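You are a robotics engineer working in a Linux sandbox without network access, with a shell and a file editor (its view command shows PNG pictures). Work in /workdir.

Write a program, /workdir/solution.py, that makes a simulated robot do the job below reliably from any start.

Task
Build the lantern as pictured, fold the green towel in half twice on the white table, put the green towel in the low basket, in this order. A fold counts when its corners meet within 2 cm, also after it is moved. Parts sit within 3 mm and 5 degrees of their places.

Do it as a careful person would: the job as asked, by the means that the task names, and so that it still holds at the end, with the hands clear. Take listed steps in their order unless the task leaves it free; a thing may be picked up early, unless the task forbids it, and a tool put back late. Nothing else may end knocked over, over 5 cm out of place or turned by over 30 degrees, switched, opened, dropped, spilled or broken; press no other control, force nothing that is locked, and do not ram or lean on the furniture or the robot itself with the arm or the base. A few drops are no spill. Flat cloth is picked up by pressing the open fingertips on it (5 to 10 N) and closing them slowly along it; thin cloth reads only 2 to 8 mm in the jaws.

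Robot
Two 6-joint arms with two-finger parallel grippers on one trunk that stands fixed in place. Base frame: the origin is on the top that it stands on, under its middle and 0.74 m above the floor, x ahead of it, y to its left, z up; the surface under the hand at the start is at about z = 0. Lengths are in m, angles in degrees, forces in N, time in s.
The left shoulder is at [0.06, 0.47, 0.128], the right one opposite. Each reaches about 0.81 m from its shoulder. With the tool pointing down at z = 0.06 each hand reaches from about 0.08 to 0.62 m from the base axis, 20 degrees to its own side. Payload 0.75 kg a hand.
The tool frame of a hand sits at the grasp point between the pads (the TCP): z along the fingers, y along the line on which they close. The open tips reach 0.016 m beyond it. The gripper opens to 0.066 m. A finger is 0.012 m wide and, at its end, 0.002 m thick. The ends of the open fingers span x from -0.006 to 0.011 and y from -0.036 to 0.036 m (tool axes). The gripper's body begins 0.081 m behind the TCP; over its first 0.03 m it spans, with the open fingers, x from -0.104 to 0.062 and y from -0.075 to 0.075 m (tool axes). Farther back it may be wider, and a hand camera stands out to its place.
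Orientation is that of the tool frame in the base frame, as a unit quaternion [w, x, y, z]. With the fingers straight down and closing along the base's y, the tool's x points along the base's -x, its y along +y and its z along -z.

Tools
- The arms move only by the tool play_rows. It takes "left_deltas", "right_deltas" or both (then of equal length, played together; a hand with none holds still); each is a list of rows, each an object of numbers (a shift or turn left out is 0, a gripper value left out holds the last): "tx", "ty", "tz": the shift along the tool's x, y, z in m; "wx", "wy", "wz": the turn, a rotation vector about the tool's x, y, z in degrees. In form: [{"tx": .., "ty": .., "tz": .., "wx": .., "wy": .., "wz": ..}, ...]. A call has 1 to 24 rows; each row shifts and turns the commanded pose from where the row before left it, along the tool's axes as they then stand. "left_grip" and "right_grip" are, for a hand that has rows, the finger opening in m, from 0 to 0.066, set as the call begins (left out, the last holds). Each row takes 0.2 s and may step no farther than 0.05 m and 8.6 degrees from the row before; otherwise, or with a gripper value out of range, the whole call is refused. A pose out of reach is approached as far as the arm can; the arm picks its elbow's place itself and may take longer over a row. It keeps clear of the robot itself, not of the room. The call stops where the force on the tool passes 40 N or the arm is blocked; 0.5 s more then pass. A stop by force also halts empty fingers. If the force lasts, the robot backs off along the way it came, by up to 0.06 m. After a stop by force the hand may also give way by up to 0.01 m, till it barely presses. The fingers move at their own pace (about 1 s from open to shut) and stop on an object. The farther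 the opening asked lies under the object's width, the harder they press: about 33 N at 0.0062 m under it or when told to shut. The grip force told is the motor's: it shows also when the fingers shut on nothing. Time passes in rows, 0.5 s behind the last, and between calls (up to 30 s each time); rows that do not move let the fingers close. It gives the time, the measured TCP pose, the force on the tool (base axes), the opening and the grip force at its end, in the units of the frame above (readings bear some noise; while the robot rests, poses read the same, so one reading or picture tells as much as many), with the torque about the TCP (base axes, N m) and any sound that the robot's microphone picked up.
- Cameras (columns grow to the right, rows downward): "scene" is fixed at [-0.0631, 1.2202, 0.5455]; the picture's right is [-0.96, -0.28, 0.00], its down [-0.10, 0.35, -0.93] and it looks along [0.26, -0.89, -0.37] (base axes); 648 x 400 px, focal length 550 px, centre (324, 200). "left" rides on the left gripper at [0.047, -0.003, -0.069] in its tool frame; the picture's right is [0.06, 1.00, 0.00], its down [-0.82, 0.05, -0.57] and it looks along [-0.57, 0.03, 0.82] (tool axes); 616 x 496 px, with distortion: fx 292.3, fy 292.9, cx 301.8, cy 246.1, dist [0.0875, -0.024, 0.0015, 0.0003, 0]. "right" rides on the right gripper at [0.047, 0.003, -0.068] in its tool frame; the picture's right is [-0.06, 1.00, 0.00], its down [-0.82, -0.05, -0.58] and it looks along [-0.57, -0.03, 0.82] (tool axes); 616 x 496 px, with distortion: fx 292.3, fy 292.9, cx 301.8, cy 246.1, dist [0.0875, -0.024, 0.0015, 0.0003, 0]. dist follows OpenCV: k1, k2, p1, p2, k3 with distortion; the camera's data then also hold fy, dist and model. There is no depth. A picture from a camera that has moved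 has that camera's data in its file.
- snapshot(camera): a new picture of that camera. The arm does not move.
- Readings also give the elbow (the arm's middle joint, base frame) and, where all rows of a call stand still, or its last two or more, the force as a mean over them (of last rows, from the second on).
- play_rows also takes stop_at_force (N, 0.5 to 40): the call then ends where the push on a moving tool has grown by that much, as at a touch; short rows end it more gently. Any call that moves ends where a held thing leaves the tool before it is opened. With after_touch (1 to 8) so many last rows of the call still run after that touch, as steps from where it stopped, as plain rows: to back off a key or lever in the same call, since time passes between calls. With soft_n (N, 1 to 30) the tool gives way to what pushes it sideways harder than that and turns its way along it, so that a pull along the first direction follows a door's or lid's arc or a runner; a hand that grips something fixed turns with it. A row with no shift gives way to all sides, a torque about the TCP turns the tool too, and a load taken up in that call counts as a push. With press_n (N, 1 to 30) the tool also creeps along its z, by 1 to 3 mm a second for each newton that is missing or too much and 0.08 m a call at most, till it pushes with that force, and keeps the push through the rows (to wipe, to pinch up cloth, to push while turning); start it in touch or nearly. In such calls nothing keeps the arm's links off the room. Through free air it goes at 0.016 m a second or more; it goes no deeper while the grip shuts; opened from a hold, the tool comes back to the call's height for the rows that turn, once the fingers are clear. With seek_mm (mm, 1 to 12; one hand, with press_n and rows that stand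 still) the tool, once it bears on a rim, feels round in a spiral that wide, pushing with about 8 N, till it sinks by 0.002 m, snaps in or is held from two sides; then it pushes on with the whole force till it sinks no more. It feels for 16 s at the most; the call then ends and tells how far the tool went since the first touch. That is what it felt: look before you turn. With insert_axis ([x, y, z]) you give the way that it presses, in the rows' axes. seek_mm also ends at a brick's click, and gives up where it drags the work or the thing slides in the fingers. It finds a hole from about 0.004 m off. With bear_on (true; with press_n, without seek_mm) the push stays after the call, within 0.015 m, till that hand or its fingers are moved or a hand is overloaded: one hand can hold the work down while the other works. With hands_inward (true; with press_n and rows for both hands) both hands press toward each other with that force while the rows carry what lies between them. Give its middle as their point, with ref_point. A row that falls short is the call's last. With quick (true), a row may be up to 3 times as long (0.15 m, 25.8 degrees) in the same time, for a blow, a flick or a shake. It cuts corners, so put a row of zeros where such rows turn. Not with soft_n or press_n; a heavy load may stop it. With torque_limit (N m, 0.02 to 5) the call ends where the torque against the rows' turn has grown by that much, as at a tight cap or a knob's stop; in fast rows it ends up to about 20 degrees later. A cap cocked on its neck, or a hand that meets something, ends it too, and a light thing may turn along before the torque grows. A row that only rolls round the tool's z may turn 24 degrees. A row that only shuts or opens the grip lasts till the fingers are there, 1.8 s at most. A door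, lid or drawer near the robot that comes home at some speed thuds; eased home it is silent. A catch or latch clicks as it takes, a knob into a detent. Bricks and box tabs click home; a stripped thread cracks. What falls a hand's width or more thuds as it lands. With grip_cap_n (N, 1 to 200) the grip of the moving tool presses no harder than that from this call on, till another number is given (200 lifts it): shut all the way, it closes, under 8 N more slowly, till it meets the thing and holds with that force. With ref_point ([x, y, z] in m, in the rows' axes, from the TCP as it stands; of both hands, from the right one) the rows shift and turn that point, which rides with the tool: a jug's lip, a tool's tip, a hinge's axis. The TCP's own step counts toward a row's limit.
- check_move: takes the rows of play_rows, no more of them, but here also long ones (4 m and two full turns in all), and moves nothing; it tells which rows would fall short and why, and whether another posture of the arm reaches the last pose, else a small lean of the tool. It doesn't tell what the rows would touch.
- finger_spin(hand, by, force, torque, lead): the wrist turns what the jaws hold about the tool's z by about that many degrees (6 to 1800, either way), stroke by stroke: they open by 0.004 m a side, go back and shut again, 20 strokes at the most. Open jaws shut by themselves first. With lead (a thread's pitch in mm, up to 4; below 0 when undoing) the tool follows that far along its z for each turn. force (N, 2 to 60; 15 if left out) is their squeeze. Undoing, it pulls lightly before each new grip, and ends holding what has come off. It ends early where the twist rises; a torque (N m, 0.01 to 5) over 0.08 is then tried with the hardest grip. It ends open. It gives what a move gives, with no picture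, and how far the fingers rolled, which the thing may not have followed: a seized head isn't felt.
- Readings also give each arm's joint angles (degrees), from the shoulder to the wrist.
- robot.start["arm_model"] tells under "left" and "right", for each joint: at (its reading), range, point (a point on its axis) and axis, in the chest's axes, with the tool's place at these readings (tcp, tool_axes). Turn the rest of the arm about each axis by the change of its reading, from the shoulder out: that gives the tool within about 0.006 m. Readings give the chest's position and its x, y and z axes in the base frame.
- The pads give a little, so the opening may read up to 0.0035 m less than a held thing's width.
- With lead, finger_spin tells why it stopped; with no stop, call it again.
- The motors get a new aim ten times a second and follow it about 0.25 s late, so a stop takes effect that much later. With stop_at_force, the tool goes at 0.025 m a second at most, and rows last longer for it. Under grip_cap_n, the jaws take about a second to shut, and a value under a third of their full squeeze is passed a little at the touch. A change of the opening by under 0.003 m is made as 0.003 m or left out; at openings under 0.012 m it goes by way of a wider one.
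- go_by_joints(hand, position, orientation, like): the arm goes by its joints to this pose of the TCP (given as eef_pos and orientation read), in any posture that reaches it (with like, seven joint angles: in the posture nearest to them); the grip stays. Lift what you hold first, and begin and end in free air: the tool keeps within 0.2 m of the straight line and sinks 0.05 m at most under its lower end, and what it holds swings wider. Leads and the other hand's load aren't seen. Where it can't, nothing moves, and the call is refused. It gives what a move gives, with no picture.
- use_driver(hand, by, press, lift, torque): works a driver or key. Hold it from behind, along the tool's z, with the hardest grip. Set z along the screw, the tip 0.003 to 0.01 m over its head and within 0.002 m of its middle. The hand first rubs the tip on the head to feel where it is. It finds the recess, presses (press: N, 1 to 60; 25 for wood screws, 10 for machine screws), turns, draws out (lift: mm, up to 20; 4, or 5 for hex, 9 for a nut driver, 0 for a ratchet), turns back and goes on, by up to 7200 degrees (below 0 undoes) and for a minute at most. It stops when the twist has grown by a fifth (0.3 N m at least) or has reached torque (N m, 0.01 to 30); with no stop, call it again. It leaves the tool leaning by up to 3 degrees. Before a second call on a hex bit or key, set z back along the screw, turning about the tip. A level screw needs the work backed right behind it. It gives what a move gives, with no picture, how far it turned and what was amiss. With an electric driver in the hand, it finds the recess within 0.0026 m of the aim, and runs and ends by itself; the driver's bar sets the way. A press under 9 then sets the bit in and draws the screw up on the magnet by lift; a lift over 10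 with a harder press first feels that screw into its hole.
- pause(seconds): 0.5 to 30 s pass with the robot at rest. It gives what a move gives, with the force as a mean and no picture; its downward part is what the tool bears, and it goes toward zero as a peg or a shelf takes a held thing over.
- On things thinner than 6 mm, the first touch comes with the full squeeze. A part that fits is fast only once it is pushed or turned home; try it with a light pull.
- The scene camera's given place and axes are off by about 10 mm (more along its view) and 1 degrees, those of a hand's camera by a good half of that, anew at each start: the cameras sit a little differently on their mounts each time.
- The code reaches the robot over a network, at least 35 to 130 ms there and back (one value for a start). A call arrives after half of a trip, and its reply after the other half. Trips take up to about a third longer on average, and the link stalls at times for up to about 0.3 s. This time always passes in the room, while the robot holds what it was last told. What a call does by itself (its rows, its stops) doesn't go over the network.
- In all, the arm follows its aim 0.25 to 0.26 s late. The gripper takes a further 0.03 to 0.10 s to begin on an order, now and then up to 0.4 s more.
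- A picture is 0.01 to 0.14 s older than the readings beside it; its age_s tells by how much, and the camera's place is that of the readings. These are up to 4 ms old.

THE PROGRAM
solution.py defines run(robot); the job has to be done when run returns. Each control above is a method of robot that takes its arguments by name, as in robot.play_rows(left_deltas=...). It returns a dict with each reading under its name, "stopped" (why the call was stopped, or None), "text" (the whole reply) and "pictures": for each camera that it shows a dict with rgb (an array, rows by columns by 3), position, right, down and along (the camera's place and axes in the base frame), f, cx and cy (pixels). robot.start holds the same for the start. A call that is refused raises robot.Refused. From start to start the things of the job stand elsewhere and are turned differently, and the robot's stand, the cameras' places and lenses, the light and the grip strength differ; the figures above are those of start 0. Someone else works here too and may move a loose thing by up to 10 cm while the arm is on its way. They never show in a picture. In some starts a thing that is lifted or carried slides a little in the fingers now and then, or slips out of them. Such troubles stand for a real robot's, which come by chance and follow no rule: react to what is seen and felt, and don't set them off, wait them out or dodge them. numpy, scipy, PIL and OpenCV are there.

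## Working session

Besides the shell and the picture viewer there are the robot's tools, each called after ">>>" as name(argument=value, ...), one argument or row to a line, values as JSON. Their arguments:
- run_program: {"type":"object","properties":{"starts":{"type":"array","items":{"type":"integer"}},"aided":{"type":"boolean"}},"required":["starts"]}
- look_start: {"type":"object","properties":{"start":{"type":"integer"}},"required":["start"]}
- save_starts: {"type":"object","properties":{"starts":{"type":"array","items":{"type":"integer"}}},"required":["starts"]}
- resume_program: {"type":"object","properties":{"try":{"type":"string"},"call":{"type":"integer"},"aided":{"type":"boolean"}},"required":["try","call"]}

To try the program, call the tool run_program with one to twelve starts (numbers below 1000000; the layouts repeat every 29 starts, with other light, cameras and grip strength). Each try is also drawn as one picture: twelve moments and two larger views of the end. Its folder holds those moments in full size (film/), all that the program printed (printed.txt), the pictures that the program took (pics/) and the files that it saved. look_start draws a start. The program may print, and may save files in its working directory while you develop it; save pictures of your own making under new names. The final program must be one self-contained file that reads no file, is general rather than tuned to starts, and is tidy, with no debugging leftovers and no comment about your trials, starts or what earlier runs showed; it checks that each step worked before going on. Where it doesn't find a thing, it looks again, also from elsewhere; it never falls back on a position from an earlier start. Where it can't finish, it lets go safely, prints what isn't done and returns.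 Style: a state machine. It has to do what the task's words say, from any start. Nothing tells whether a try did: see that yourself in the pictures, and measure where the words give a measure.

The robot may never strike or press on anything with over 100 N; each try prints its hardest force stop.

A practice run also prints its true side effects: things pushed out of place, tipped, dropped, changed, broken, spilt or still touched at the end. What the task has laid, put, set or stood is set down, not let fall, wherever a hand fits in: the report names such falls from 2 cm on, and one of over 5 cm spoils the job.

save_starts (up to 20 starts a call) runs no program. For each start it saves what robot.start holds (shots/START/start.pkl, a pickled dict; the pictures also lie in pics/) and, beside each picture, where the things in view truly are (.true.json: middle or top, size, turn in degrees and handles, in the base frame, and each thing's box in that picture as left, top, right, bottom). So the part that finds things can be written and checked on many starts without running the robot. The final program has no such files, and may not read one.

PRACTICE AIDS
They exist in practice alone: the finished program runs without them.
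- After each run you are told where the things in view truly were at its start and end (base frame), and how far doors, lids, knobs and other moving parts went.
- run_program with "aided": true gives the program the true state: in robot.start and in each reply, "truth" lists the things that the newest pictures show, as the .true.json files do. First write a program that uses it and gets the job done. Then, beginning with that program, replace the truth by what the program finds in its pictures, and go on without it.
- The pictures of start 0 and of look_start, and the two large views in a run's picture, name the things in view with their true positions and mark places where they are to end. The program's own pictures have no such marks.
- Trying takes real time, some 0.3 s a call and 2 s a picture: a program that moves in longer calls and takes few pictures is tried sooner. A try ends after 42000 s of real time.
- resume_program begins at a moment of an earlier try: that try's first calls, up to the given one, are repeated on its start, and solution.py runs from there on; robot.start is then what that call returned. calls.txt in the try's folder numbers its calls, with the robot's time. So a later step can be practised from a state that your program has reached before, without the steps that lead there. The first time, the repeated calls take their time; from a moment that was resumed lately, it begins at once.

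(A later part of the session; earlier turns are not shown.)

View /workdir/out/m.png

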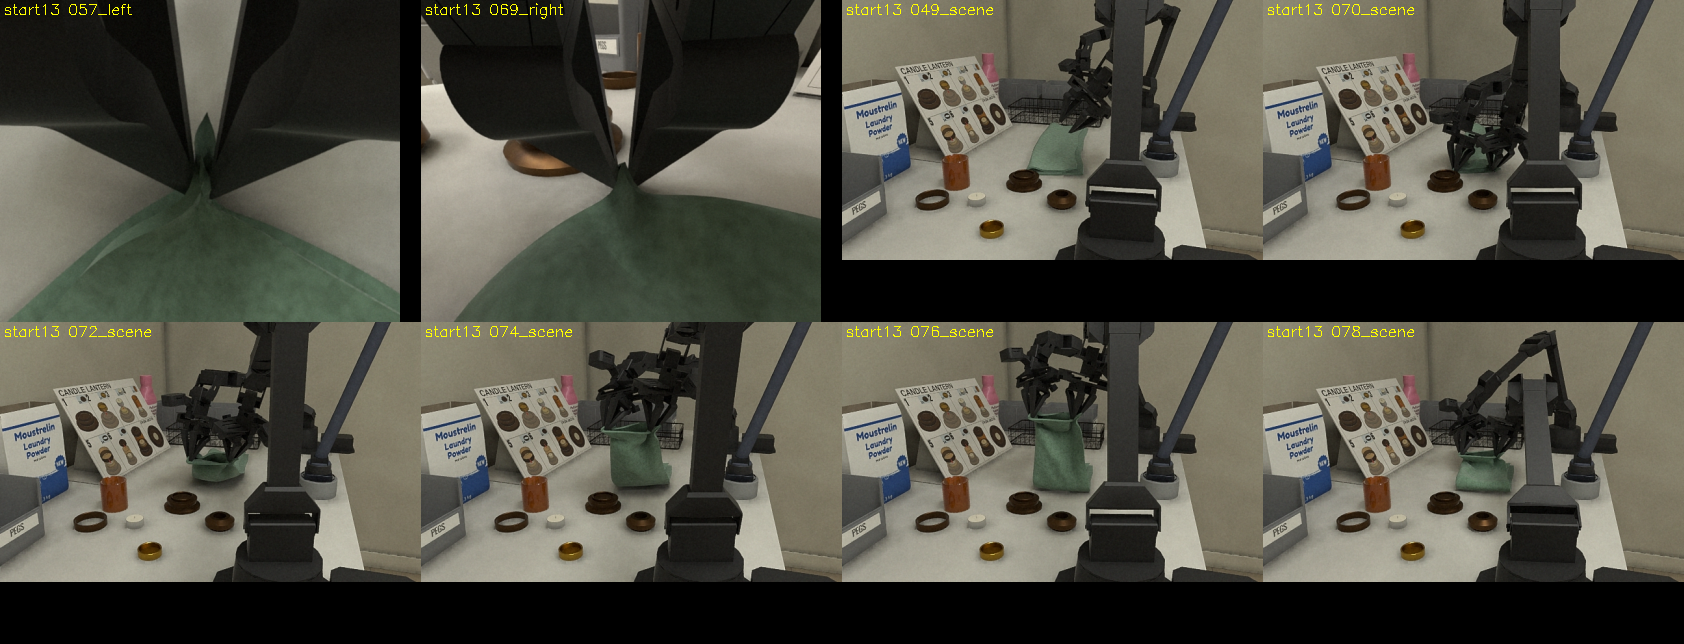

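```bash
cd /workdir && ls -la . src dev && cat mk.sh && cat src/10_geometry.py src/20_camera.py
```

```text
.:
total 68
drwxr-xr-x  9 agent agent  4096 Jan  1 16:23 .
drwxr-xr-x 22 root  root   4096 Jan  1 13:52 ..
drwxr-xr-x  2 agent agent  4096 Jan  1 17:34 dev
-rwxr-xr-x  1 agent agent   231 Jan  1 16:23 mk.sh
drwxr-xr-x  2 agent agent  4096 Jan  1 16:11 out
drwxr-xr-x  2 agent agent  4096 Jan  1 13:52 pics
drwxr-xr-x 24 agent agent  4096 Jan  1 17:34 runs
drwxr-xr-x 42 agent agent  4096 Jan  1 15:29 shots
-rw-r--r--  1 agent agent 26323 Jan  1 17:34 solution.py
drwxr-xr-x  2 agent agent  4096 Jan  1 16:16 src
drwxr-xr-x  3 agent agent  4096 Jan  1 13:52 start0

dev:
total 120
drwxr-xr-x 2 agent agent 4096 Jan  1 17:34 .
drwxr-xr-x 9 agent agent 4096 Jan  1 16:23 ..
-rw-r--r-- 1 agent agent 2389 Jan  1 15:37 base0.py
-rw-r--r-- 1 agent agent 1931 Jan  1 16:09 cal1.py
-rw-r--r-- 1 agent agent 2708 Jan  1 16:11 cal2.py
-rw-r--r-- 1 agent agent 2455 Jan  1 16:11 cal3.py
-rw-r--r-- 1 agent agent 1510 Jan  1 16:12 cal4.py
-rw-r--r-- 1 agent agent 3423 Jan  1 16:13 cal5.py
-rw-r--r-- 1 agent agent  772 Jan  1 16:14 cal6.py
-rw-r--r-- 1 agent agent 4470 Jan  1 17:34 cloth_lib.py
-rw-r--r-- 1 agent agent 1398 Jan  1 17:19 common.py
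-rw-r--r-- 1 agent agent  331 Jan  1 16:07 data.py
-rw-r--r-- 1 agent agent 1109 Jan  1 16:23 exp_cloth1.py
-rw-r--r-- 1 agent agent 1317 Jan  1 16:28 exp_cloth2.py
-rw-r--r-- 1 agent agent 2273 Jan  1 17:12 exp_cloth3.py
-rw-r--r-- 1 agent agent 1291 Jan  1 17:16 exp_cloth4.py
-rw-r--r-- 1 agent agent 1004 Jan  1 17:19 exp_cloth5.py
-rw-r--r-- 1 agent agent  802 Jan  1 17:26 exp_cloth6.py
-rw-r--r-- 1 agent agent  918 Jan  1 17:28 exp_cloth7.py
-rw-r--r-- 1 agent agent 1043 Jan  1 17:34 exp_cloth8.py
-rw-r--r-- 1 agent agent 2479 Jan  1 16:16 exp_fine.py
-rw-r--r-- 1 agent agent  896 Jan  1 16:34 exp_fric.py
-rw-r--r-- 1 agent agent 1357 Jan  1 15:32 kin0.py
-rw-r--r-- 1 agent agent  371 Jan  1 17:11 lib.py
-rw-r--r-- 1 agent agent  888 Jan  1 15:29 montage.py
-rw-r--r-- 1 agent agent  427 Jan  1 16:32 show.py
-rw-r--r-- 1 agent agent  258 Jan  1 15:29 truth.py
-rw-r--r-- 1 agent agent 5416 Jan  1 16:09 vis0.py

src:
total 32
drwxr-xr-x 2 agent agent 4096 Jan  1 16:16 .
drwxr-xr-x 9 agent agent 4096 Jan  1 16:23 ..
-rw-r--r-- 1 agent agent 2825 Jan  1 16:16 10_geometry.py
-rw-r--r-- 1 agent agent 7297 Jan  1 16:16 20_camera.py
-rw-r--r-- 1 agent agent 9290 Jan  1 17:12 30_arm.py
#!/bin/bash
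# usage: mk.sh [dev files...]  builds solution.py from src/* and the given files
cd /workdir; cat src/*.py "$@" > solution.py; python3 -c "import ast;ast.parse(open('/workdir/solution.py').read())" && wc -l solution.py
"""Builds the candle lantern, folds the green towel twice and lays it in the low basket.

Both arms read their own place a few degrees wrong, so each one first calibrates itself
from what its hand camera sees. A state machine (class Job) then does the steps in order
and checks each of them by eye or by touch before it goes on.
"""
import cv2
import numpy as np
from scipy.optimize import least_squares
from scipy.spatial.transform import Rotation

MM = 0.001
UP = np.array([0.0, 0.0, 1.0])


class Trouble(Exception):
    """A step has not worked; the state machine decides what follows."""


# ---------------------------------------------------------------- geometry

def unit(v):
    return v / np.maximum(np.linalg.norm(v, axis=-1, keepdims=True), 1e-12)


def length(v):
    return float(np.linalg.norm(v))


def at_height(xy, z):
    return np.array([xy[0], xy[1], z])


def heading(v):
    return float(np.degrees(np.arctan2(v[1], v[0])))


def direction(degrees):
    return np.array([np.cos(np.radians(degrees)), np.sin(np.radians(degrees)), 0.0])


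def wrapped(degrees):
    return (degrees + 180) % 360 - 180


def about_y(degrees):
    c, s = np.cos(np.radians(degrees)), np.sin(np.radians(degrees))
    return np.array([[c, 0, s], [0, 1, 0], [-s, 0, c]])


def about_z(degrees):
    c, s = np.cos(np.radians(degrees)), np.sin(np.radians(degrees))
    return np.array([[c, -s, 0], [s, c, 0], [0, 0, 1]])


def turned(vector):
    """Rotation matrix of a rotation vector in degrees."""
    return cv2.Rodrigues(np.radians(np.asarray(vector, float)))[0]


def turn_of(R):
    """Rotation vector in degrees of a rotation matrix."""
    return np.degrees(Rotation.from_matrix(R).as_rotvec())


def hand_axes(yaw, lean=0.0):
    """Fingers down, the camera looking toward `yaw`, the tips leaning that way by `lean`."""
    return about_z(yaw) @ about_y(180 - lean)


class Pose:
    def __init__(self, p=(0, 0, 0), R=None):
        self.p = np.array(p, float)
        self.R = np.eye(3) if R is None else R

    @staticmethod
    def of(vector):
        """From a shift in mm and a rotation vector in degrees."""
        return Pose(np.asarray(vector[:3]) * MM, turned(vector[3:]))

    def __mul__(self, other):
        return Pose(self.p + self.R @ other.p, self.R @ other.R)

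    def inverse(self):
        return Pose(-self.p @ self.R, self.R.T)

    def outward(self, points):
        return points @ self.R.T + self.p

    def inward(self, points):
        return (points - self.p) @ self.R

    def shifted(self, shift):
        return Pose(self.p + shift, self.R)

    def toward(self, other, share):
        return Pose(self.p + (other.p - self.p) * share, self.R @ turned(turn_of(self.R.T @ other.R) * share))

    def tilt(self):
        return float(np.degrees(np.arccos(np.clip(self.R[2, 2], -1, 1))))


# ---------------------------------------------------------------- pictures

def sample(image, pixels):
    pixels = np.asarray(pixels, np.float32)
    if pixels.ndim == 2:
        return sample(image, pixels[:, None])[:, 0]
    return cv2.remap(image, pixels[..., 0], pixels[..., 1], cv2.INTER_LINEAR, borderMode=cv2.BORDER_REPLICATE)


def blurred(image, sigma):
    return cv2.GaussianBlur(image, (0, 0), sigma)


def disc(radius):
    return cv2.getStructuringElement(cv2.MORPH_ELLIPSE, (2 * radius + 1, 2 * radius + 1))


def find_steps(image, pixels, normals, reach):
    """The steepest rise of `image` along each normal: its place and its share of the brightness there."""
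    steps = np.arange(-reach - 1, reach + 1.01, 0.5)
    profile = sample(image, pixels[:, None] + normals[:, None] * steps[:, None])
    rise = profile[:, 2:] - profile[:, :-2]
    best, rows = rise[:, 1:-1].argmax(1) + 1, np.arange(len(pixels))
    before, peak, after = rise[rows, best - 1], rise[rows, best], rise[rows, best + 1]
    offset = steps[best + 1] + 0.25 * (before - after) / np.minimum(before - 2 * peak + after, -1e-9)
    contrast = peak / (np.abs(profile[rows, best + 1]) + 0.01) * ((peak >= before) & (peak >= after))
    return pixels + normals * np.clip(offset, -reach, reach)[:, None], contrast


# Outline of a finger as its camera sees it (mm, tool frame, y from the pad outward):
# the far edge, the end and the near edge.
FINGER_EDGES = np.array([[[-20.56, 4.87, -33.32], [-1.90, -0.36, 16.0]],
                         [[-1.48, -0.14, 16.0], [6.24, -0.10, 16.0]],
                         [[7.20, 4.14, 13.89], [16.44, 20.54, -28.34]]])


def finger_points(points, side, opening):
    return (np.asarray(points) * MM + [0, opening / 2, 0]) * [1, side, 1]


class View:
    """A picture of a hand camera, with the readings that tell where it was taken from."""

    def __init__(self, picture, arm):
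        self.arm, self.joints, self.opening = arm, arm.joints, arm.opening
        self.focal = np.array([picture["f"], picture["fy"]])
        self.centre = np.array([picture["cx"], picture["cy"]]) - 0.5
        self.lens = np.array(picture["dist"], float)
        self.light = blurred((picture["rgb"].astype(np.float32) / 255) ** 2.2, 0.7)
        self.height, self.width = self.light.shape[:2]
        bright = self.light[self.light[..., 1] >= np.percentile(self.light[..., 1], 85)]
        self.light /= np.median(bright, axis=0)
        self.place()

    def place(self):
        """Takes the camera's pose and the fingers' outline from the arm's present calibration."""
        self.tool = self.arm.true_pose(self.joints)
        self.camera = self.tool * self.arm.mount
        far, end, near = FINGER_EDGES
        outline = np.array([far[0] + (far[0] - far[1]) * 0.6, far[1], near[0] + [-1, -4.5, 3], near[1],
                            near[1] + [4, 15, -6], near[1] + [4, 70, -6], [-20, 70, -50]])
        outline = np.vstack([np.linspace(a, b, 8) for a, b in zip(outline, np.roll(outline, -1, 0))])
        fingers = np.zeros((self.height, self.width), np.uint8)
        for side in (1, -1):
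            points = self.arm.mount.inward(finger_points(outline, side, self.opening))
            cv2.fillPoly(fingers, [np.int32(self.pixels(points))], 1)
        self.clear = 1 - cv2.dilate(fingers, disc(5)).astype(np.float32)
        self.clear[:3] = self.clear[-3:] = self.clear[:, :3] = self.clear[:, -3:] = 0

    def pixels(self, points):
        """Pixels of points in the camera's frame."""
        depth = np.maximum(points[..., 2], 1e-3)
        x, y = points[..., 0] / depth, points[..., 1] / depth
        k1, k2, p1, p2, k3 = self.lens
        r2 = np.minimum(x * x + y * y, 2.2)
        gain = 1 + r2 * (k1 + r2 * (k2 + r2 * k3))
        bent = [x * gain + 2 * p1 * x * y + p2 * (r2 + 2 * x * x), y * gain + p1 * (r2 + 2 * y * y) + 2 * p2 * x * y]
        return np.clip(np.stack(bent, -1) * self.focal + self.centre, -1e4, 1e4)

    def project(self, points):
        return self.pixels(self.camera.inward(points))

    def shows(self, pixels):
        return sample(self.clear, pixels) > 0.99

    def from_above(self, chart, z=0.0):
        """The picture laid on the level z as a chart, and where that is valid."""
        pixels = self.project(chart.points(z))
        return sample(self.light, pixels), self.shows(pixels)


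class Chart:
    """A grid on the table; rows run along x, columns along y."""

    def __init__(self, low, high, step):
        self.low, self.step = np.array(low[:2], float), step
        self.shape = tuple(np.ceil((np.array(high[:2]) - self.low) / step).astype(int))

    def points(self, z=0.0):
        xy = self.place(np.moveaxis(np.indices(self.shape), 0, -1))
        return np.dstack([xy, np.full(self.shape, z)])

    def place(self, cells):
        return self.low + np.asarray(cells) * self.step

    def cell(self, points):
        return (np.asarray(points)[..., :2] - self.low) / self.step

    def lookup(self, image, points):
        return sample(image.astype(np.float32), self.cell(points)[..., ::-1])


def find_mount(views, nominal):
    """Where the camera sits on the hand, from the outline of the open fingers."""
    view = views[0]
    image = np.ascontiguousarray(np.max([v.light[..., 1] for v in views], axis=0))

    def outline(start):
        shares = [np.linspace(start, 0.94, 24), np.linspace(0.25, 0.75, 6), np.linspace(0.06, 1 - start, 24)]
        points = np.vstack([a + (b - a) * s[:, None] for (a, b), s in zip(FINGER_EDGES, shares)])
        ahead = points + np.vstack([np.tile(unit(b - a), (len(s), 1)) for (a, b), s in zip(FINGER_EDGES, shares)])
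        both = [np.vstack([finger_points(p, side, view.opening) for side in (1, -1)]) for p in (points, ahead)]
        return both[0], both[1], np.repeat([1, -1], len(points))[:, None]

    def mount(error):
        return Pose(nominal.p + error[:3] * MM, turned(error[3:]) @ nominal.R)

    def drawn(error, points, ahead, sides):
        pixels = view.pixels(mount(error).inward(points))
        along = unit(view.pixels(mount(error).inward(ahead)) - pixels)
        return pixels, along[:, ::-1] * [1, -1] * sides

    shifts = np.mgrid[-22:23:2, -16:17:2, -22:23:2].reshape(3, -1).T
    tips = outline(0.45)
    normals = drawn(np.zeros(6), *tips)[1]
    pixels = view.pixels(nominal.inward(tips[0][None] - shifts[:, None] * MM))
    bright = blurred(np.clip(image / 0.25, 0, 1), 2.5)
    score = (sample(bright, pixels + 5 * normals) - sample(bright, pixels - 5 * normals)).mean(1)
    error = np.r_[shifts[score.argmax()], 0.0, 0.0, 0.0]
    for start, reach in ((0.45, 9), (0.25, 6), (0.06, 4), (0.06, 2)):
        edges = outline(start)
        pixels, normals = drawn(error, *edges)
        found, contrast = find_steps(image, pixels, normals, reach)
        good = (contrast > 0.3) & (found > 3).all(1) & (found < [view.width - 4, view.height - 4]).all(1)

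        def misfit(e):
            gaps = ((drawn(e, *edges)[0] - found) * normals).sum(1)
            return np.r_[gaps[good] / 0.6, e[:3] / 8, e[3:] / 0.7]

        fit = least_squares(misfit, error, loss="cauchy")
        error = fit.x
    if (np.abs(fit.fun[:-6]) < 1).sum() < 55:
        raise Trouble("the fingers do not stand out in the pictures")
    return mount(error)
```

```bash
cd /workdir && cat src/30_arm.py
```

```text
# ---------------------------------------------------------------- arms

UPPER_ARM, FOREARM, HAND = np.array([0.05955, 0.0, 0.3]), 0.3, 0.1998
JOINT_LIMITS = np.array([[-172, -100, 22, -100, 12, -170], [172, 67, 174, 100, 122, 170]])
FRICTION = np.array([0.17, 0.17, 0.4, 0.2, 0.22, 0.15])    # how far each joint trails its command, degrees
SHOULDER_FRICTION, SHOULDER_SAG = 1.1, 2.45                # more of it, and sag, for each metre of reach
STILL = dict.fromkeys(("tx", "ty", "tz", "wx", "wy", "wz"), 0.0)
OPEN, TIP = 0.066, 0.016                                   # widest opening; fingertips beyond the TCP


class Arm:
    """One arm: its kinematics, its calibration and its moves. Poses are true poses unless named otherwise."""

    def __init__(self, rig, side):
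        self.rig, self.side = rig, side
        start = rig.robot.start
        self.shoulder = np.add(start["arm_model"][side]["point"][1], start["chest position"])
        self.errors = np.zeros(9)          # joint offsets (degrees), shift of the hand on the wrist (mm)
        self.read(start)
        picture = start["pictures"][side]
        axes = Rotation.from_matrix(np.c_[picture["right"], picture["down"], picture["along"]]).as_matrix()
        self.mount = self.read_pose.inverse() * Pose(picture["position"], axes)
        self.restart()

    def read(self, reply):
        w, x, y, z = reply[self.side + "_orientation"]
        self.read_pose = Pose(reply[self.side + "_eef_pos"], Rotation.from_quat([x, y, z, w]).as_matrix())
        self.joints = self.solve(self.read_pose, stretch=True)
        self.opening = reply[self.side + "_gripper_width"]
        self.force = np.array(reply[self.side + "_ft_force"])

    def chain(self, joints):
        upper = about_z(joints[0]) @ about_y(joints[1])
        fore = upper @ about_y(joints[2])
        R = fore @ about_z(joints[3]) @ about_y(joints[4]) @ about_z(joints[5])
        return Pose(self.shoulder + upper @ UPPER_ARM + fore[:, 2] * FOREARM + R[:, 2] * HAND, R)

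    def solve(self, pose, stretch=False):
        """Joint angles, elbow up, for a pose as the arm reads it; None beyond its reach."""
        wrist = pose.p - pose.R[:, 2] * HAND - self.shoulder
        upper, skew = length(UPPER_ARM), np.arctan2(UPPER_ARM[0], UPPER_ARM[2])
        cosine = (wrist @ wrist - upper ** 2 - FOREARM ** 2) / (2 * upper * FOREARM)
        if abs(cosine) > 1 and not stretch:
            return None
        bend = np.arccos(np.clip(cosine, -1, 1))
        lift = (np.arctan2(length(wrist[:2]), wrist[2]) - skew
                - np.arctan2(FOREARM * np.sin(bend), upper + FOREARM * np.cos(bend)))
        waist, lift, elbow = heading(wrist), np.degrees(lift), np.degrees(bend + skew)
        M = (about_z(waist) @ about_y(lift + elbow)).T @ pose.R
        return np.array([waist, lift, elbow, heading(M[:, 2]), np.degrees(np.arccos(np.clip(M[2, 2], -1, 1))),
                         heading([-M[2, 0], M[2, 1]])])

    def true_pose(self, joints, errors=None):
        errors = self.errors if errors is None else errors
        return self.chain(joints + errors[:6]) * Pose(errors[6:] * MM)

    def joints_for(self, pose):
        """The readings at which the hand truly has this pose; None where it cannot."""
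        joints = self.solve(pose * Pose(-self.errors[6:] * MM))
        if joints is None:
            return None
        joints = joints - self.errors[:6]
        return joints if (JOINT_LIMITS[0] < joints).all() and (joints < JOINT_LIMITS[1]).all() else None

    def reaches(self, *poses):
        return all(self.joints_for(pose) is not None for pose in poses)

    @property
    def pose(self):
        return self.true_pose(self.joints)

    def bearing(self, point):
        return heading(np.asarray(point)[:2] - self.shoulder[:2])

    def needs(self, pose):
        joints = self.joints_for(pose)
        if joints is None:
            raise Trouble(f"the {self.side} hand cannot reach {pose.p.round(3)}")
        return joints

    def swing(self, pose, pace=1.0):
        """Joint angles, row by row, of an arc about the shoulder to this pose."""
        start, goal = self.aim, self.needs(pose)
        first, last = (self.chain(np.r_[0, q[1:]]).p - self.shoulder for q in (start, goal))
        travel = length(last - first) + np.radians(abs(goal[0] - start[0])) * max(first[0], last[0])
        turn = np.abs(goal - start)
        spin = abs(goal[0] - start[0] - goal[5] + start[5]) + turn[3] + abs((goal - start)[[1, 2, 4]].sum())
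        count = int(max(travel / 0.04, spin / 7.5, turn.max() / 12) / pace) + 1
        path = []
        for share in np.linspace(0, 1, count + 1)[1:-1]:
            joints = start + (goal - start) * share
            place = self.shoulder + about_z(joints[0]) @ (first + (last - first) * share)
            path.append(self.solve(Pose(place, self.chain(joints).R), stretch=True))
        return path + [goal]

    def line(self, *poses, step=0.02):
        """Joint angles, row by row, of straight lines through these poses."""
        start, path = self.true_pose(self.aim), []
        for pose in poses:
            count = int(max(length(pose.p - start.p) / step, length(turn_of(start.R.T @ pose.R)) / 7.5)) + 1
            path += [self.needs(start.toward(pose, (i + 1) / count)) for i in range(count)]
            start = pose
        return path

    def rows_to(self, joints):
        """Rows to these joint angles; the command leads each joint by its friction."""
        reach = length((self.chain(joints).p - self.shoulder)[:2])
        friction = FRICTION + np.eye(6)[1] * SHOULDER_FRICTION * reach
        self.lead = np.clip(self.lead + 8 * (joints - self.aim), -friction, friction)
        self.aim = joints
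        start, goal = self.command, self.chain(joints + self.lead - np.eye(6)[1] * SHOULDER_SAG * (reach - 0.24))
        whole = start.inverse() * goal
        count = int(max(length(whole.p) / 0.049, length(turn_of(whole.R)) / 8.5)) + 1
        rows = []
        for i in range(count):
            pose = start.toward(goal, (i + 1) / count)
            step = self.command.inverse() * pose
            rows.append(dict(zip(STILL, map(float, np.r_[step.p, turn_of(step.R)]))))
            self.command = pose
        return rows

    def restart(self):
        """After a stop the robot's command starts afresh from where the hand is."""
        self.command, self.aim, self.lead, self.trust = self.read_pose, self.joints, np.zeros(6), 1.0

    def follow_press(self):
        """A call with a set push moves the command along the fingers, to somewhat beyond the touch."""
        along = self.read_pose.R[:, 2]
        self.command = self.command.shifted(along * ((self.read_pose.p - self.chain(self.aim).p) @ along + 0.01))
        self.aim, self.trust = self.joints, 1.0

    def learn(self):
        """A hand that has come to rest off its aim in free air tells where the command really is."""
        aim = self.chain(self.aim)
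        self.command = aim.toward(self.read_pose, self.trust) * aim.inverse() * self.command
        self.trust = max(0.5, self.trust * 0.7)

    def play(self, path, grip=None, **options):
        return self.rig.play({self: path}, {self: grip}, **options)

    def go(self, pose, grip=None, pace=1.0):
        return self.play(self.swing(pose, pace), grip)

    def move(self, *poses, step=0.02, **options):
        return self.play(self.line(*poses, step=step), **options)

    def hold_still(self, rows, grip=None, **options):
        return self.play([None] * rows, grip, free=False, **options)

    def look(self):
        return View(self.rig.robot.snapshot(camera=self.side)["pictures"][self.side], self)


class Rig:
    """Both arms and the calls that move them."""

    def __init__(self, robot):
        self.robot = robot
        self.left, self.right = Arm(self, "left"), Arm(self, "right")

    def play(self, paths, grips, free=True, **options):
        """Plays paths of joint angles together; None is a row that stands still."""
        todo = {arm: list(path) for arm, path in paths.items()}
        while any(todo.values()):
            rows = {arm: [] for arm in todo}
            while any(todo.values()) and max(map(len, rows.values())) < 21:
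                for arm, path in todo.items():
                    joints = path.pop(0) if path else None
                    rows[arm] += [STILL] if joints is None else arm.rows_to(joints)
                for some in rows.values():
                    some += [STILL] * (max(map(len, rows.values())) - len(some))
            call = {arm.side + "_deltas": some for arm, some in rows.items()}
            call.update({arm.side + "_grip": float(np.clip(grip, 0, OPEN)) for arm, grip in grips.items() if grip is not None})
            reply = self.robot.play_rows(**call, **options)
            self.left.read(reply)
            self.right.read(reply)
            cut_short = reply["stopped"] or any("out of reach" in key for key in reply)
            for arm in todo:
                if cut_short:
                    arm.restart()
                elif "press_n" in options:
                    arm.follow_press()
                elif free and not any(todo.values()):
                    arm.learn()
            if cut_short:
                break
        return reply
```

```bash
cd /workdir && cat dev/lib.py dev/common.py dev/cloth_lib.py dev/exp_cloth8.py dev/data.py dev/vis0.py dev/show.py
```

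```text
"""Loads src/* as a module-like namespace for offline work."""
import glob,pickle,sys,numpy as np
for _f in sorted(glob.glob('/workdir/src/*.py')):
    exec(compile(open(_f).read(),_f,'exec'),globals())
np.set_printoptions(precision=2,suppress=True,linewidth=200)
class FakeRobot:
    def __init__(s,n): s.start=pickle.load(open(f'/workdir/shots/{n%29}/start.pkl','rb'))

import time, pickle
np.set_printoptions(precision=3,suppress=True,linewidth=200)
OFF13={'left':[-1.46,-0.42,0.6,3.12,-1.51,-1.8],'right':[0,0.65,-0.25,-1.56,2.1,-0.35]}
def thing(reply,name):
    t=reply.get('truth')
    if isinstance(t,dict): t=t['things']
    return next((x for x in t or [] if x['name']==name),None)
def towel_truth(robot,cam='scene',tag=''):
    t=thing(robot.snapshot(camera=cam),'green towel')
    if t: print(tag,'towel',{k:v for k,v in t.items() if k not in('name','box','corners')})
    return t
def say(tag,a,r):
    print(tag,'t',r['t'],'p',a.pose.p*1e3,'aim err',(a.read_pose.p-a.chain(a.aim).p)*1e3,'F',a.force,'w',a.opening,r[a.side+'_grasp_force'],r['stopped'],[ (k,r[k]) for k in r if k not in a.rig.robot.start and 'mean force' not in k and 'allow a turn' not in k])
import os
START=int(os.getcwd().split('start')[-1]) if 'start' in os.getcwd() else -1
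def settle(a,pose,tol=0.0006,n=5):
    for i in range(n):
        a.move(pose.shifted(UP*0.006),pose,step=0.004)
        if abs(a.pose.p[2]-pose.p[2])<tol and length(a.pose.p-pose.p)<0.003: break
    return i
def dev_rig(robot):
    now=robot.start
    if 'arm_model' not in now or 'left' not in now['pictures']: robot.start=pickle.load(open(f'/workdir/shots/{START%29}/start.pkl','rb'))
    rig=Rig(robot)
    for a in (rig.left,rig.right): a.read(now); a.restart(); a.errors[:6]=OFF13[a.side]
    return rig

def tips(point,z,yaw,lean=0.0):
    R=hand_axes(yaw,lean); return Pose(at_height(point,z)-R[:,2]*TIP,R)
def tipz(a): return (a.pose.p+a.pose.R[:,2]*TIP)[2]
def straddle(a,corner,out,yaw,lean,upper,inset=0.015):
    p=corner-direction(out)*inset
    a.go(tips(p,0.09,yaw,lean),grip=0.05)
    a.move(tips(p,0.025,yaw,lean),step=0.015)
    a.move(tips(p,-0.004,yaw,lean),step=0.003,free=False); z0=tipz(a); f=a.force[2]
    for rise in ((0.002,0.0005,-0.002) if upper else (-0.003,-0.006)):
        a.move(tips(p,z0+rise,yaw,lean),step=0.001,free=False); z1=tipz(a)
        a.hold_still(6,grip=0)
        print(a.side,'touch %.1f F %.1f, shut at %.1f, w %.1f'%(z0*1e3,f,z1*1e3,a.opening*1e3))
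        if a.opening>0.002: return p
        a.play(a.line(tips(p,z0+0.012,yaw,lean))+[None]*3,grip=0.05)
    raise Trouble('no grip')
def arc(p,q,height,yaws,leans,z1=0.012,n=14):
    out=[]
    for s in np.linspace(0,1,n+1)[1:]:
        u=(1-np.cos(np.pi*s))/2
        out.append(tips(p+(q-p)*u,height*np.sin(np.pi*s)+0.004+(z1-0.004)*s,yaws[0]+(yaws[1]-yaws[0])*u,leans[0]+(leans[1]-leans[0])*u))
    return out
def release(*arms):
    rig=arms[0].rig
    rig.play({a:[None]*4 for a in arms},{a:0.045 for a in arms},free=False)
    rig.play({a:a.line(a.true_pose(a.aim).shifted(UP*0.07),step=0.015) for a in arms},{})
def corners(robot,tag=''):
    return np.array(towel_truth(robot,tag=tag)['own_corners'])

def tip_pose(p,R): return Pose(p-R[:,2]*TIP,R)
def carry(a,apex,end,spin,trail,motion,n=8):
    """tips from where they are over apex to end; the hand spins about z and pitches so that the tips trail"""
    P=a.true_pose(a.aim); p=P.p+P.R[:,2]*TIP; axis=direction(motion+90); out=[]
    for i in range(1,2*n+1):
        s=i/(2*n); q=p+(apex-p)*i/n if i<=n else apex+(end-apex)*(i-n)/n
        out.append(a.needs(tip_pose(q,turned(axis*trail*s)@about_z(spin*min(1,2*s))@P.R)))
    return out
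def pinch_top(a,p,yaw,lean,w=0.05,n=6):
    a.go(tips(p,0.09,yaw,lean),grip=w)
    a.move(tips(p,0.025,yaw,lean),step=0.015)
    a.hold_still(10,press_n=n); z=tipz(a)
    a.hold_still(8,grip=0,press_n=n); print('pinch at %.1f w %.1f'%(z*1e3,a.opening*1e3))
def from_above(a,p,yaw,lean,z,want):
    a.go(tips(p,0.09,yaw,lean),grip=0.05)
    a.move(tips(p,0.035,yaw,lean),step=0.015)
    for z in np.arange(z,-0.01,-0.002):
        a.move(tips(p,z,yaw,lean),step=0.003,free=False); z1=tipz(a)
        a.hold_still(6,grip=0); print('shut at %.1f, w %.1f F %.1f'%(z1*1e3,a.opening*1e3,a.force[2]))
        if a.opening>want: return
        a.play(a.line(tips(p,z+0.008,yaw,lean))+[None]*3,grip=0.05,free=False)
def pinch_top(a,p,yaw,lean,w=0.05,depth=0.008):
    a.go(tips(p,0.09,yaw,lean),grip=w)
    a.move(tips(p,0.025,yaw,lean),step=0.015)
    a.move(tips(p,0.005-depth,yaw,lean),step=0.003,free=False); z=tipz(a); f=a.force[2]
    a.hold_still(7,grip=0); print('pinch at %.1f F %.1f w %.1f'%(z*1e3,f,a.opening*1e3))
def brief(robot,tag):
    t=thing(robot.snapshot(camera='scene'),'green towel'); c=np.array(t['own_corners'])
    print(tag,' '.join('%d,%d,%d'%tuple(np.round(p*1e3)) for p in c),'top',t['top_z'],t['lies_open']); return c
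corners=lambda robot,tag='':brief(robot,tag)
def within_reach(a,p,R):
    for extra in range(0,60,1):
        P=tip_pose(p,turned(direction(a.bearing(p)-90)*extra)@R); q=a.joints_for(P)
        if q is not None and q[2]>36: return q
    raise Trouble('reach')
def track(a,stops,step=0.025,counts=None):
    """stops: (tips, R)"""
    P=a.true_pose(a.aim); last=Pose(P.p+P.R[:,2]*TIP,P.R); out=[]
    for (p,R),n in zip(stops,counts):
        goal=Pose(p,R)
        out+=[within_reach(a,x.p,x.R) for x in (last.toward(goal,(i+1)/n) for i in range(n))]; last=goal
    return out
def tip_at(a): return (a.pose.p+a.pose.R[:,2]*TIP)*1e3
def straddle(a,corner,out,yaw,lean,upper,inset=0.015,w=0.05,want=0.002):
    p=corner-direction(out)*inset
    a.go(tips(p,0.09,yaw,lean),grip=w)
    a.move(tips(p,0.035,yaw,lean),step=0.015)
    a.move(tips(p,(0.004 if upper==2 else -0.003),yaw,lean),step=0.003,free=False); z0=tipz(a); f=a.force[2]
    for rise in ((0.002,0.0005,-0.002) if upper else (-0.003,-0.006)):
        a.move(tips(p,z0+rise,yaw,lean),step=0.001,free=False); z1=tipz(a)
        a.hold_still(6,grip=0)
        print(a.side,'touch %.1f F %.1f, shut at %.1f, w %.1f'%(z0*1e3,f,z1*1e3,a.opening*1e3))
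        if a.opening>want: return p
        a.play(a.line(tips(p,z0+0.012,yaw,lean))+[None]*3,grip=w)
    raise Trouble('no grip')
def run(robot):
    rig=dev_rig(robot); L,R=rig.left,rig.right
    rig.play({a:a.line(a.pose.shifted(UP*0.03)) for a in (L,R)},{})
    c=corners(robot)
    d=heading(c[3]-c[0]); u,v=direction(d),direction(d-90)
    pl=straddle(L,c[3],d+55,d+45,-20,False,inset=0.03,w=0.066); L.look()
    pr=straddle(R,c[3]+v*0.15,d-45,d-45,20,False,inset=0.02,w=0.06); R.look(); corners(robot,'pinched')
    def both(s,z,trail,n):
        T=turned(direction(d-90)*trail)
        r=rig.play({L:track(L,[(at_height(pl+u*s,z),T@hand_axes(d+45,-20))],counts=[n]),R:track(R,[(at_height(pr+u*s,z),T@hand_axes(d-45,10))],counts=[n])},{})
        print(tip_at(L),tip_at(R),L.opening,R.opening,r['stopped'],[k for k in r if 'reach' in k]); corners(robot,'at %.2f'%s)
    both(0.02,0.1,0,5); both(0.09,0.19,10,7); both(-0.01,0.2,20,6); both(-0.15,0.06,40,9)
    release(L,R); corners(robot,'rough'); L.look(); R.look()
    rig.play({L:L.swing(Pose([0.3,0.25,0.2],hand_axes(-80))),R:R.swing(Pose([0.28,-0.16,0.16],hand_axes(80)))},{L:0.066,R:0.066}); R.look(); L.look()
import pickle, numpy as np
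def load(run):
    L=pickle.load(open(f'/workdir/runs/{run}/log.pkl','rb')); out=[]; last=None; cmd=None
    for k,r in L:
        if k=='cmd': cmd=r
        elif k!='snap': last=r
        else:
            for c,p in r['pictures'].items(): out.append(dict(cam=c,pic=p,read=last,cmd=cmd))
    return out
import numpy as np, cv2
from scipy.spatial.transform import Rotation as Rot
from scipy.optimize import least_squares
def unit(v): return v/np.linalg.norm(v,axis=-1,keepdims=True)
class View:
    def __init__(s,pic):
        s.raw=pic['rgb']; s.rgb=cv2.GaussianBlur(pic['rgb'].astype(np.float32),(0,0),0.7)
        s.h,s.w=s.rgb.shape[:2]
        s.f=np.array([pic['f'],pic.get('fy',pic['f'])]); s.c=np.array([pic['cx'],pic['cy']]); s.k=np.array(pic.get('dist',np.zeros(5)),float)
        s.pos=np.array(pic['position'],float); s.R=Rot.from_matrix(np.c_[pic['right'],pic['down'],pic['along']]).as_matrix()
    def pix(s,X):
        z=np.maximum(X[...,2],1e-4); x,y=X[...,0]/z,X[...,1]/z; r2=np.minimum(x*x+y*y,2.5); k=s.k
        g=1+r2*(k[0]+r2*(k[1]+r2*k[4]))
        return np.stack([x*g+2*k[2]*x*y+k[3]*(r2+2*x*x),y*g+k[2]*(r2+2*y*y)+2*k[3]*x*y],-1)*s.f+s.c
    def rays(s,uv):
        K=np.array([[s.f[0],0,s.c[0]],[0,s.f[1],s.c[1]],[0,0,1]])
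        xy=cv2.undistortPointsIter(np.asarray(uv,float).reshape(-1,1,2),K,s.k,None,None,(3,20,1e-6)).reshape(-1,2)
        return np.c_[xy,np.ones(len(xy))]
    def inside(s,uv,m=3): return (uv[...,0]>m)&(uv[...,1]>m)&(uv[...,0]<s.w-1-m)&(uv[...,1]<s.h-1-m)
def sample(img,uv):
    uv=uv.astype(np.float32)
    if uv.ndim==2: return sample(img,uv[:,None])[:,0]
    return cv2.remap(img,uv[...,0],uv[...,1],cv2.INTER_LINEAR,borderMode=cv2.BORDER_REPLICATE)
class Shape:
    def __init__(s,outer,inner,rims):
        s.outer=np.array(outer,float)/1e3; s.inner=np.array(inner,float)/1e3; s.rims=np.array(rims,float)/1e3
        H=s.outer[-1,1]; zs=np.r_[np.arange(0,H,0.0008),s.outer[:,1]-1e-6,s.outer[:,1]+1e-6,s.inner[:,1]+1e-6]
        s.z=np.unique(np.clip(zs,0,H)); s.ro=np.interp(s.z,s.outer[:,1]+np.arange(len(s.outer))*1e-9,s.outer[:,0]); s.ri=np.interp(s.z,s.inner[:,1]+np.arange(len(s.inner))*1e-9,s.inner[:,0])
    def hit(s,eye,P):
        D=P-eye; t=(s.z[None]-eye[2])/D[:,2:3]
        r=np.hypot(eye[0]+D[:,0:1]*t,eye[1]+D[:,1:2]*t)
        return ((r<=s.ro)&(r>=s.ri)&(t>0))
    def outline(s,eye,n=72):
        th=np.arange(n)*2*np.pi/n; u=np.c_[np.cos(th),np.sin(th),0*th]
        P=[];N=[];I=[];TH=[]
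        for i,(r,z,side) in enumerate(s.rims):
            p=u*r+[0,0,z]; o=p+u*np.sign(side)*0.0003
            keep=~s.hit(eye,o).any(1)
            P.append(p[keep]);N.append(o[keep]);I.append(np.full(keep.sum(),i));TH.append(u[keep])
        return np.vstack(P),np.vstack(N),np.concatenate(I),np.vstack(TH)
SH0={
 'foot':Shape([(44,0),(44,3),(30,12),(30,16),(36,21),(36,24),(27.5,24),(27.5,30)],[(0,0),(0,24),(23,24),(23,30)],[(44,0,1),(44,3,1),(36,24,1),(27.5,30,1)]),
 'cup':Shape([(22.5,0),(22.5,14)],[(0,0),(0,2),(19.7,2),(19.7,14)],[(22.5,0,1),(22.5,14,1)]),
 'tealight':Shape([(19,0),(19,14)],[(0,0),(0,14)],[(19,14,1)]),
 'glass':Shape([(31,0),(31,70)],[(0,0),(0,70)],[(31,0,1),(31,70,1)]),
 'band':Shape([(35,0),(35,16)],[(32,0),(32,16)],[(35,0,1),(35,16,1),(32,0,-1),(32,16,-1)]),
 'crown':Shape([(27,0),(27,5),(32,5),(32,15),(20,25)],[(0,0),(0,25)],[(32,5,1),(32,15,1),(20,25,1)]),
}
def finger_mask(v):
    g=v.rgb.max(2); sat=(v.rgb[...,0]-v.rgb[...,2])/(g+5)
    ref=np.percentile(g,70)
    m=((g<0.42*ref)&(sat<0.33)).astype(np.uint8)
    m=cv2.morphologyEx(m,cv2.MORPH_OPEN,np.ones((9,9),np.uint8))
    return cv2.dilate(m,np.ones((11,11),np.uint8))
def measure(v,name,shape,pos,Rc,c,reach,shift=None):
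    """part upright at world c, camera (pos,Rc)"""
    eye=pos-c
    P,N,I,U=shape.outline(eye)
    if name=='tealight':
        th=np.arange(72)*2*np.pi/72; U=np.c_[np.cos(th),np.sin(th),0*th]; P=U*shape.rims[0,0]+[0,0,shape.rims[0,1]]; N=P+U*0.0003; I=np.zeros(72,int)
    uv=v.pix((P-eye)@Rc); T=np.c_[-U[:,1],U[:,0],0*U[:,0]]
    t=unit(v.pix((P+T*1e-4-eye)@Rc)-uv); n=np.c_[t[:,1],-t[:,0]]
    n*=np.sign(((v.pix((N-eye)@Rc)-uv)*n).sum(1))[:,None]
    ok=v.inside(uv,4)&(((P-eye)@Rc)[:,2]>0.02)
    uv,n,I,U=uv[ok],n[ok],I[ok],U[ok]
    if len(uv)<10: return None
    if not hasattr(v,'fm'): v.fm=finger_mask(v)
    img=v.rgb[...,2] if name!='tealight' else -v.rgb[...,0]
    img=np.ascontiguousarray(img)
    if shift:
        lg=np.log(np.abs(cv2.GaussianBlur(img,(0,0),1.5))+15)*(1 if name!='tealight' else -1)
        gx=cv2.Sobel(lg,cv2.CV_32F,1,0)/8; gy=cv2.Sobel(lg,cv2.CV_32F,0,1)/8; m=np.hypot(gx,gy)+0.02; gx/=m; gy/=m
        gx[v.fm>0]=0; gy[v.fm>0]=0
        d=np.stack(np.meshgrid(np.arange(-shift,shift+1,1.5),np.arange(-shift,shift+1,1.5)),-1).reshape(-1,2)
        best=None
        for sc in (0.92,0.96,1,1.04,1.08):
            u2=(uv-uv.mean(0))*sc+uv.mean(0)
            q=u2[None]+d[:,None]; S=((sample(gx,q)*n[:,0]+sample(gy,q)*n[:,1])*v.inside(q)).mean(1)
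            if best is None or S.max()>best[0]: best=(S.max(),u2+d[S.argmax()])
        if best[0]<0.35: return None
        uv=best[1]
    s=np.arange(-reach-1,reach+1.01,0.5); prof=sample(img,uv[:,None]+n[:,None]*s[None,:,None])
    g=prof[:,2:]-prof[:,:-2]; s=s[1:-1]
    k=g[:,1:-1].argmax(1)+1; i=np.arange(len(k)); a,b,cc=g[i,k-1],g[i,k],g[i,k+1]
    off=s[k]+0.5*0.5*(a-cc)/np.minimum(a-2*b+cc,-1e-6)
    e=uv+n*off[:,None]
    ok=(b>3)&(b>=a)&(b>=cc)&v.inside(e,3)&(sample(v.fm,e)==0)
    if ok.sum()<12: return None
    return dict(e=e[ok],n=n[ok],I=I[ok],U=U[ok],g=b[ok])
def resid(v,m,rims,pos,Rc,c):
    P=m['U']*rims[m['I'],0:1]+np.c_[np.zeros((len(m['I']),2)),rims[m['I'],1]]+c
    return ((v.pix((P-pos)@Rc)-m['e'])*m['n']).sum(1)
import sys,glob,cv2; sys.path.insert(0,'/workdir/dev')
from montage import montage
# show.py cols scale glob...
fs=[f for g in sys.argv[3:] for f in sorted(glob.glob(g)) if '/000_' not in f]
montage([cv2.imread(f) if 'scene' in f or 'pics' not in f else cv2.rotate(cv2.imread(f),cv2.ROTATE_180) for f in fs],int(sys.argv[1]),'/workdir/out/m.png',float(sys.argv[2]),[f.split('/')[1][-7:]+' '+f.split('/')[-1][:-4] for f in fs])
```

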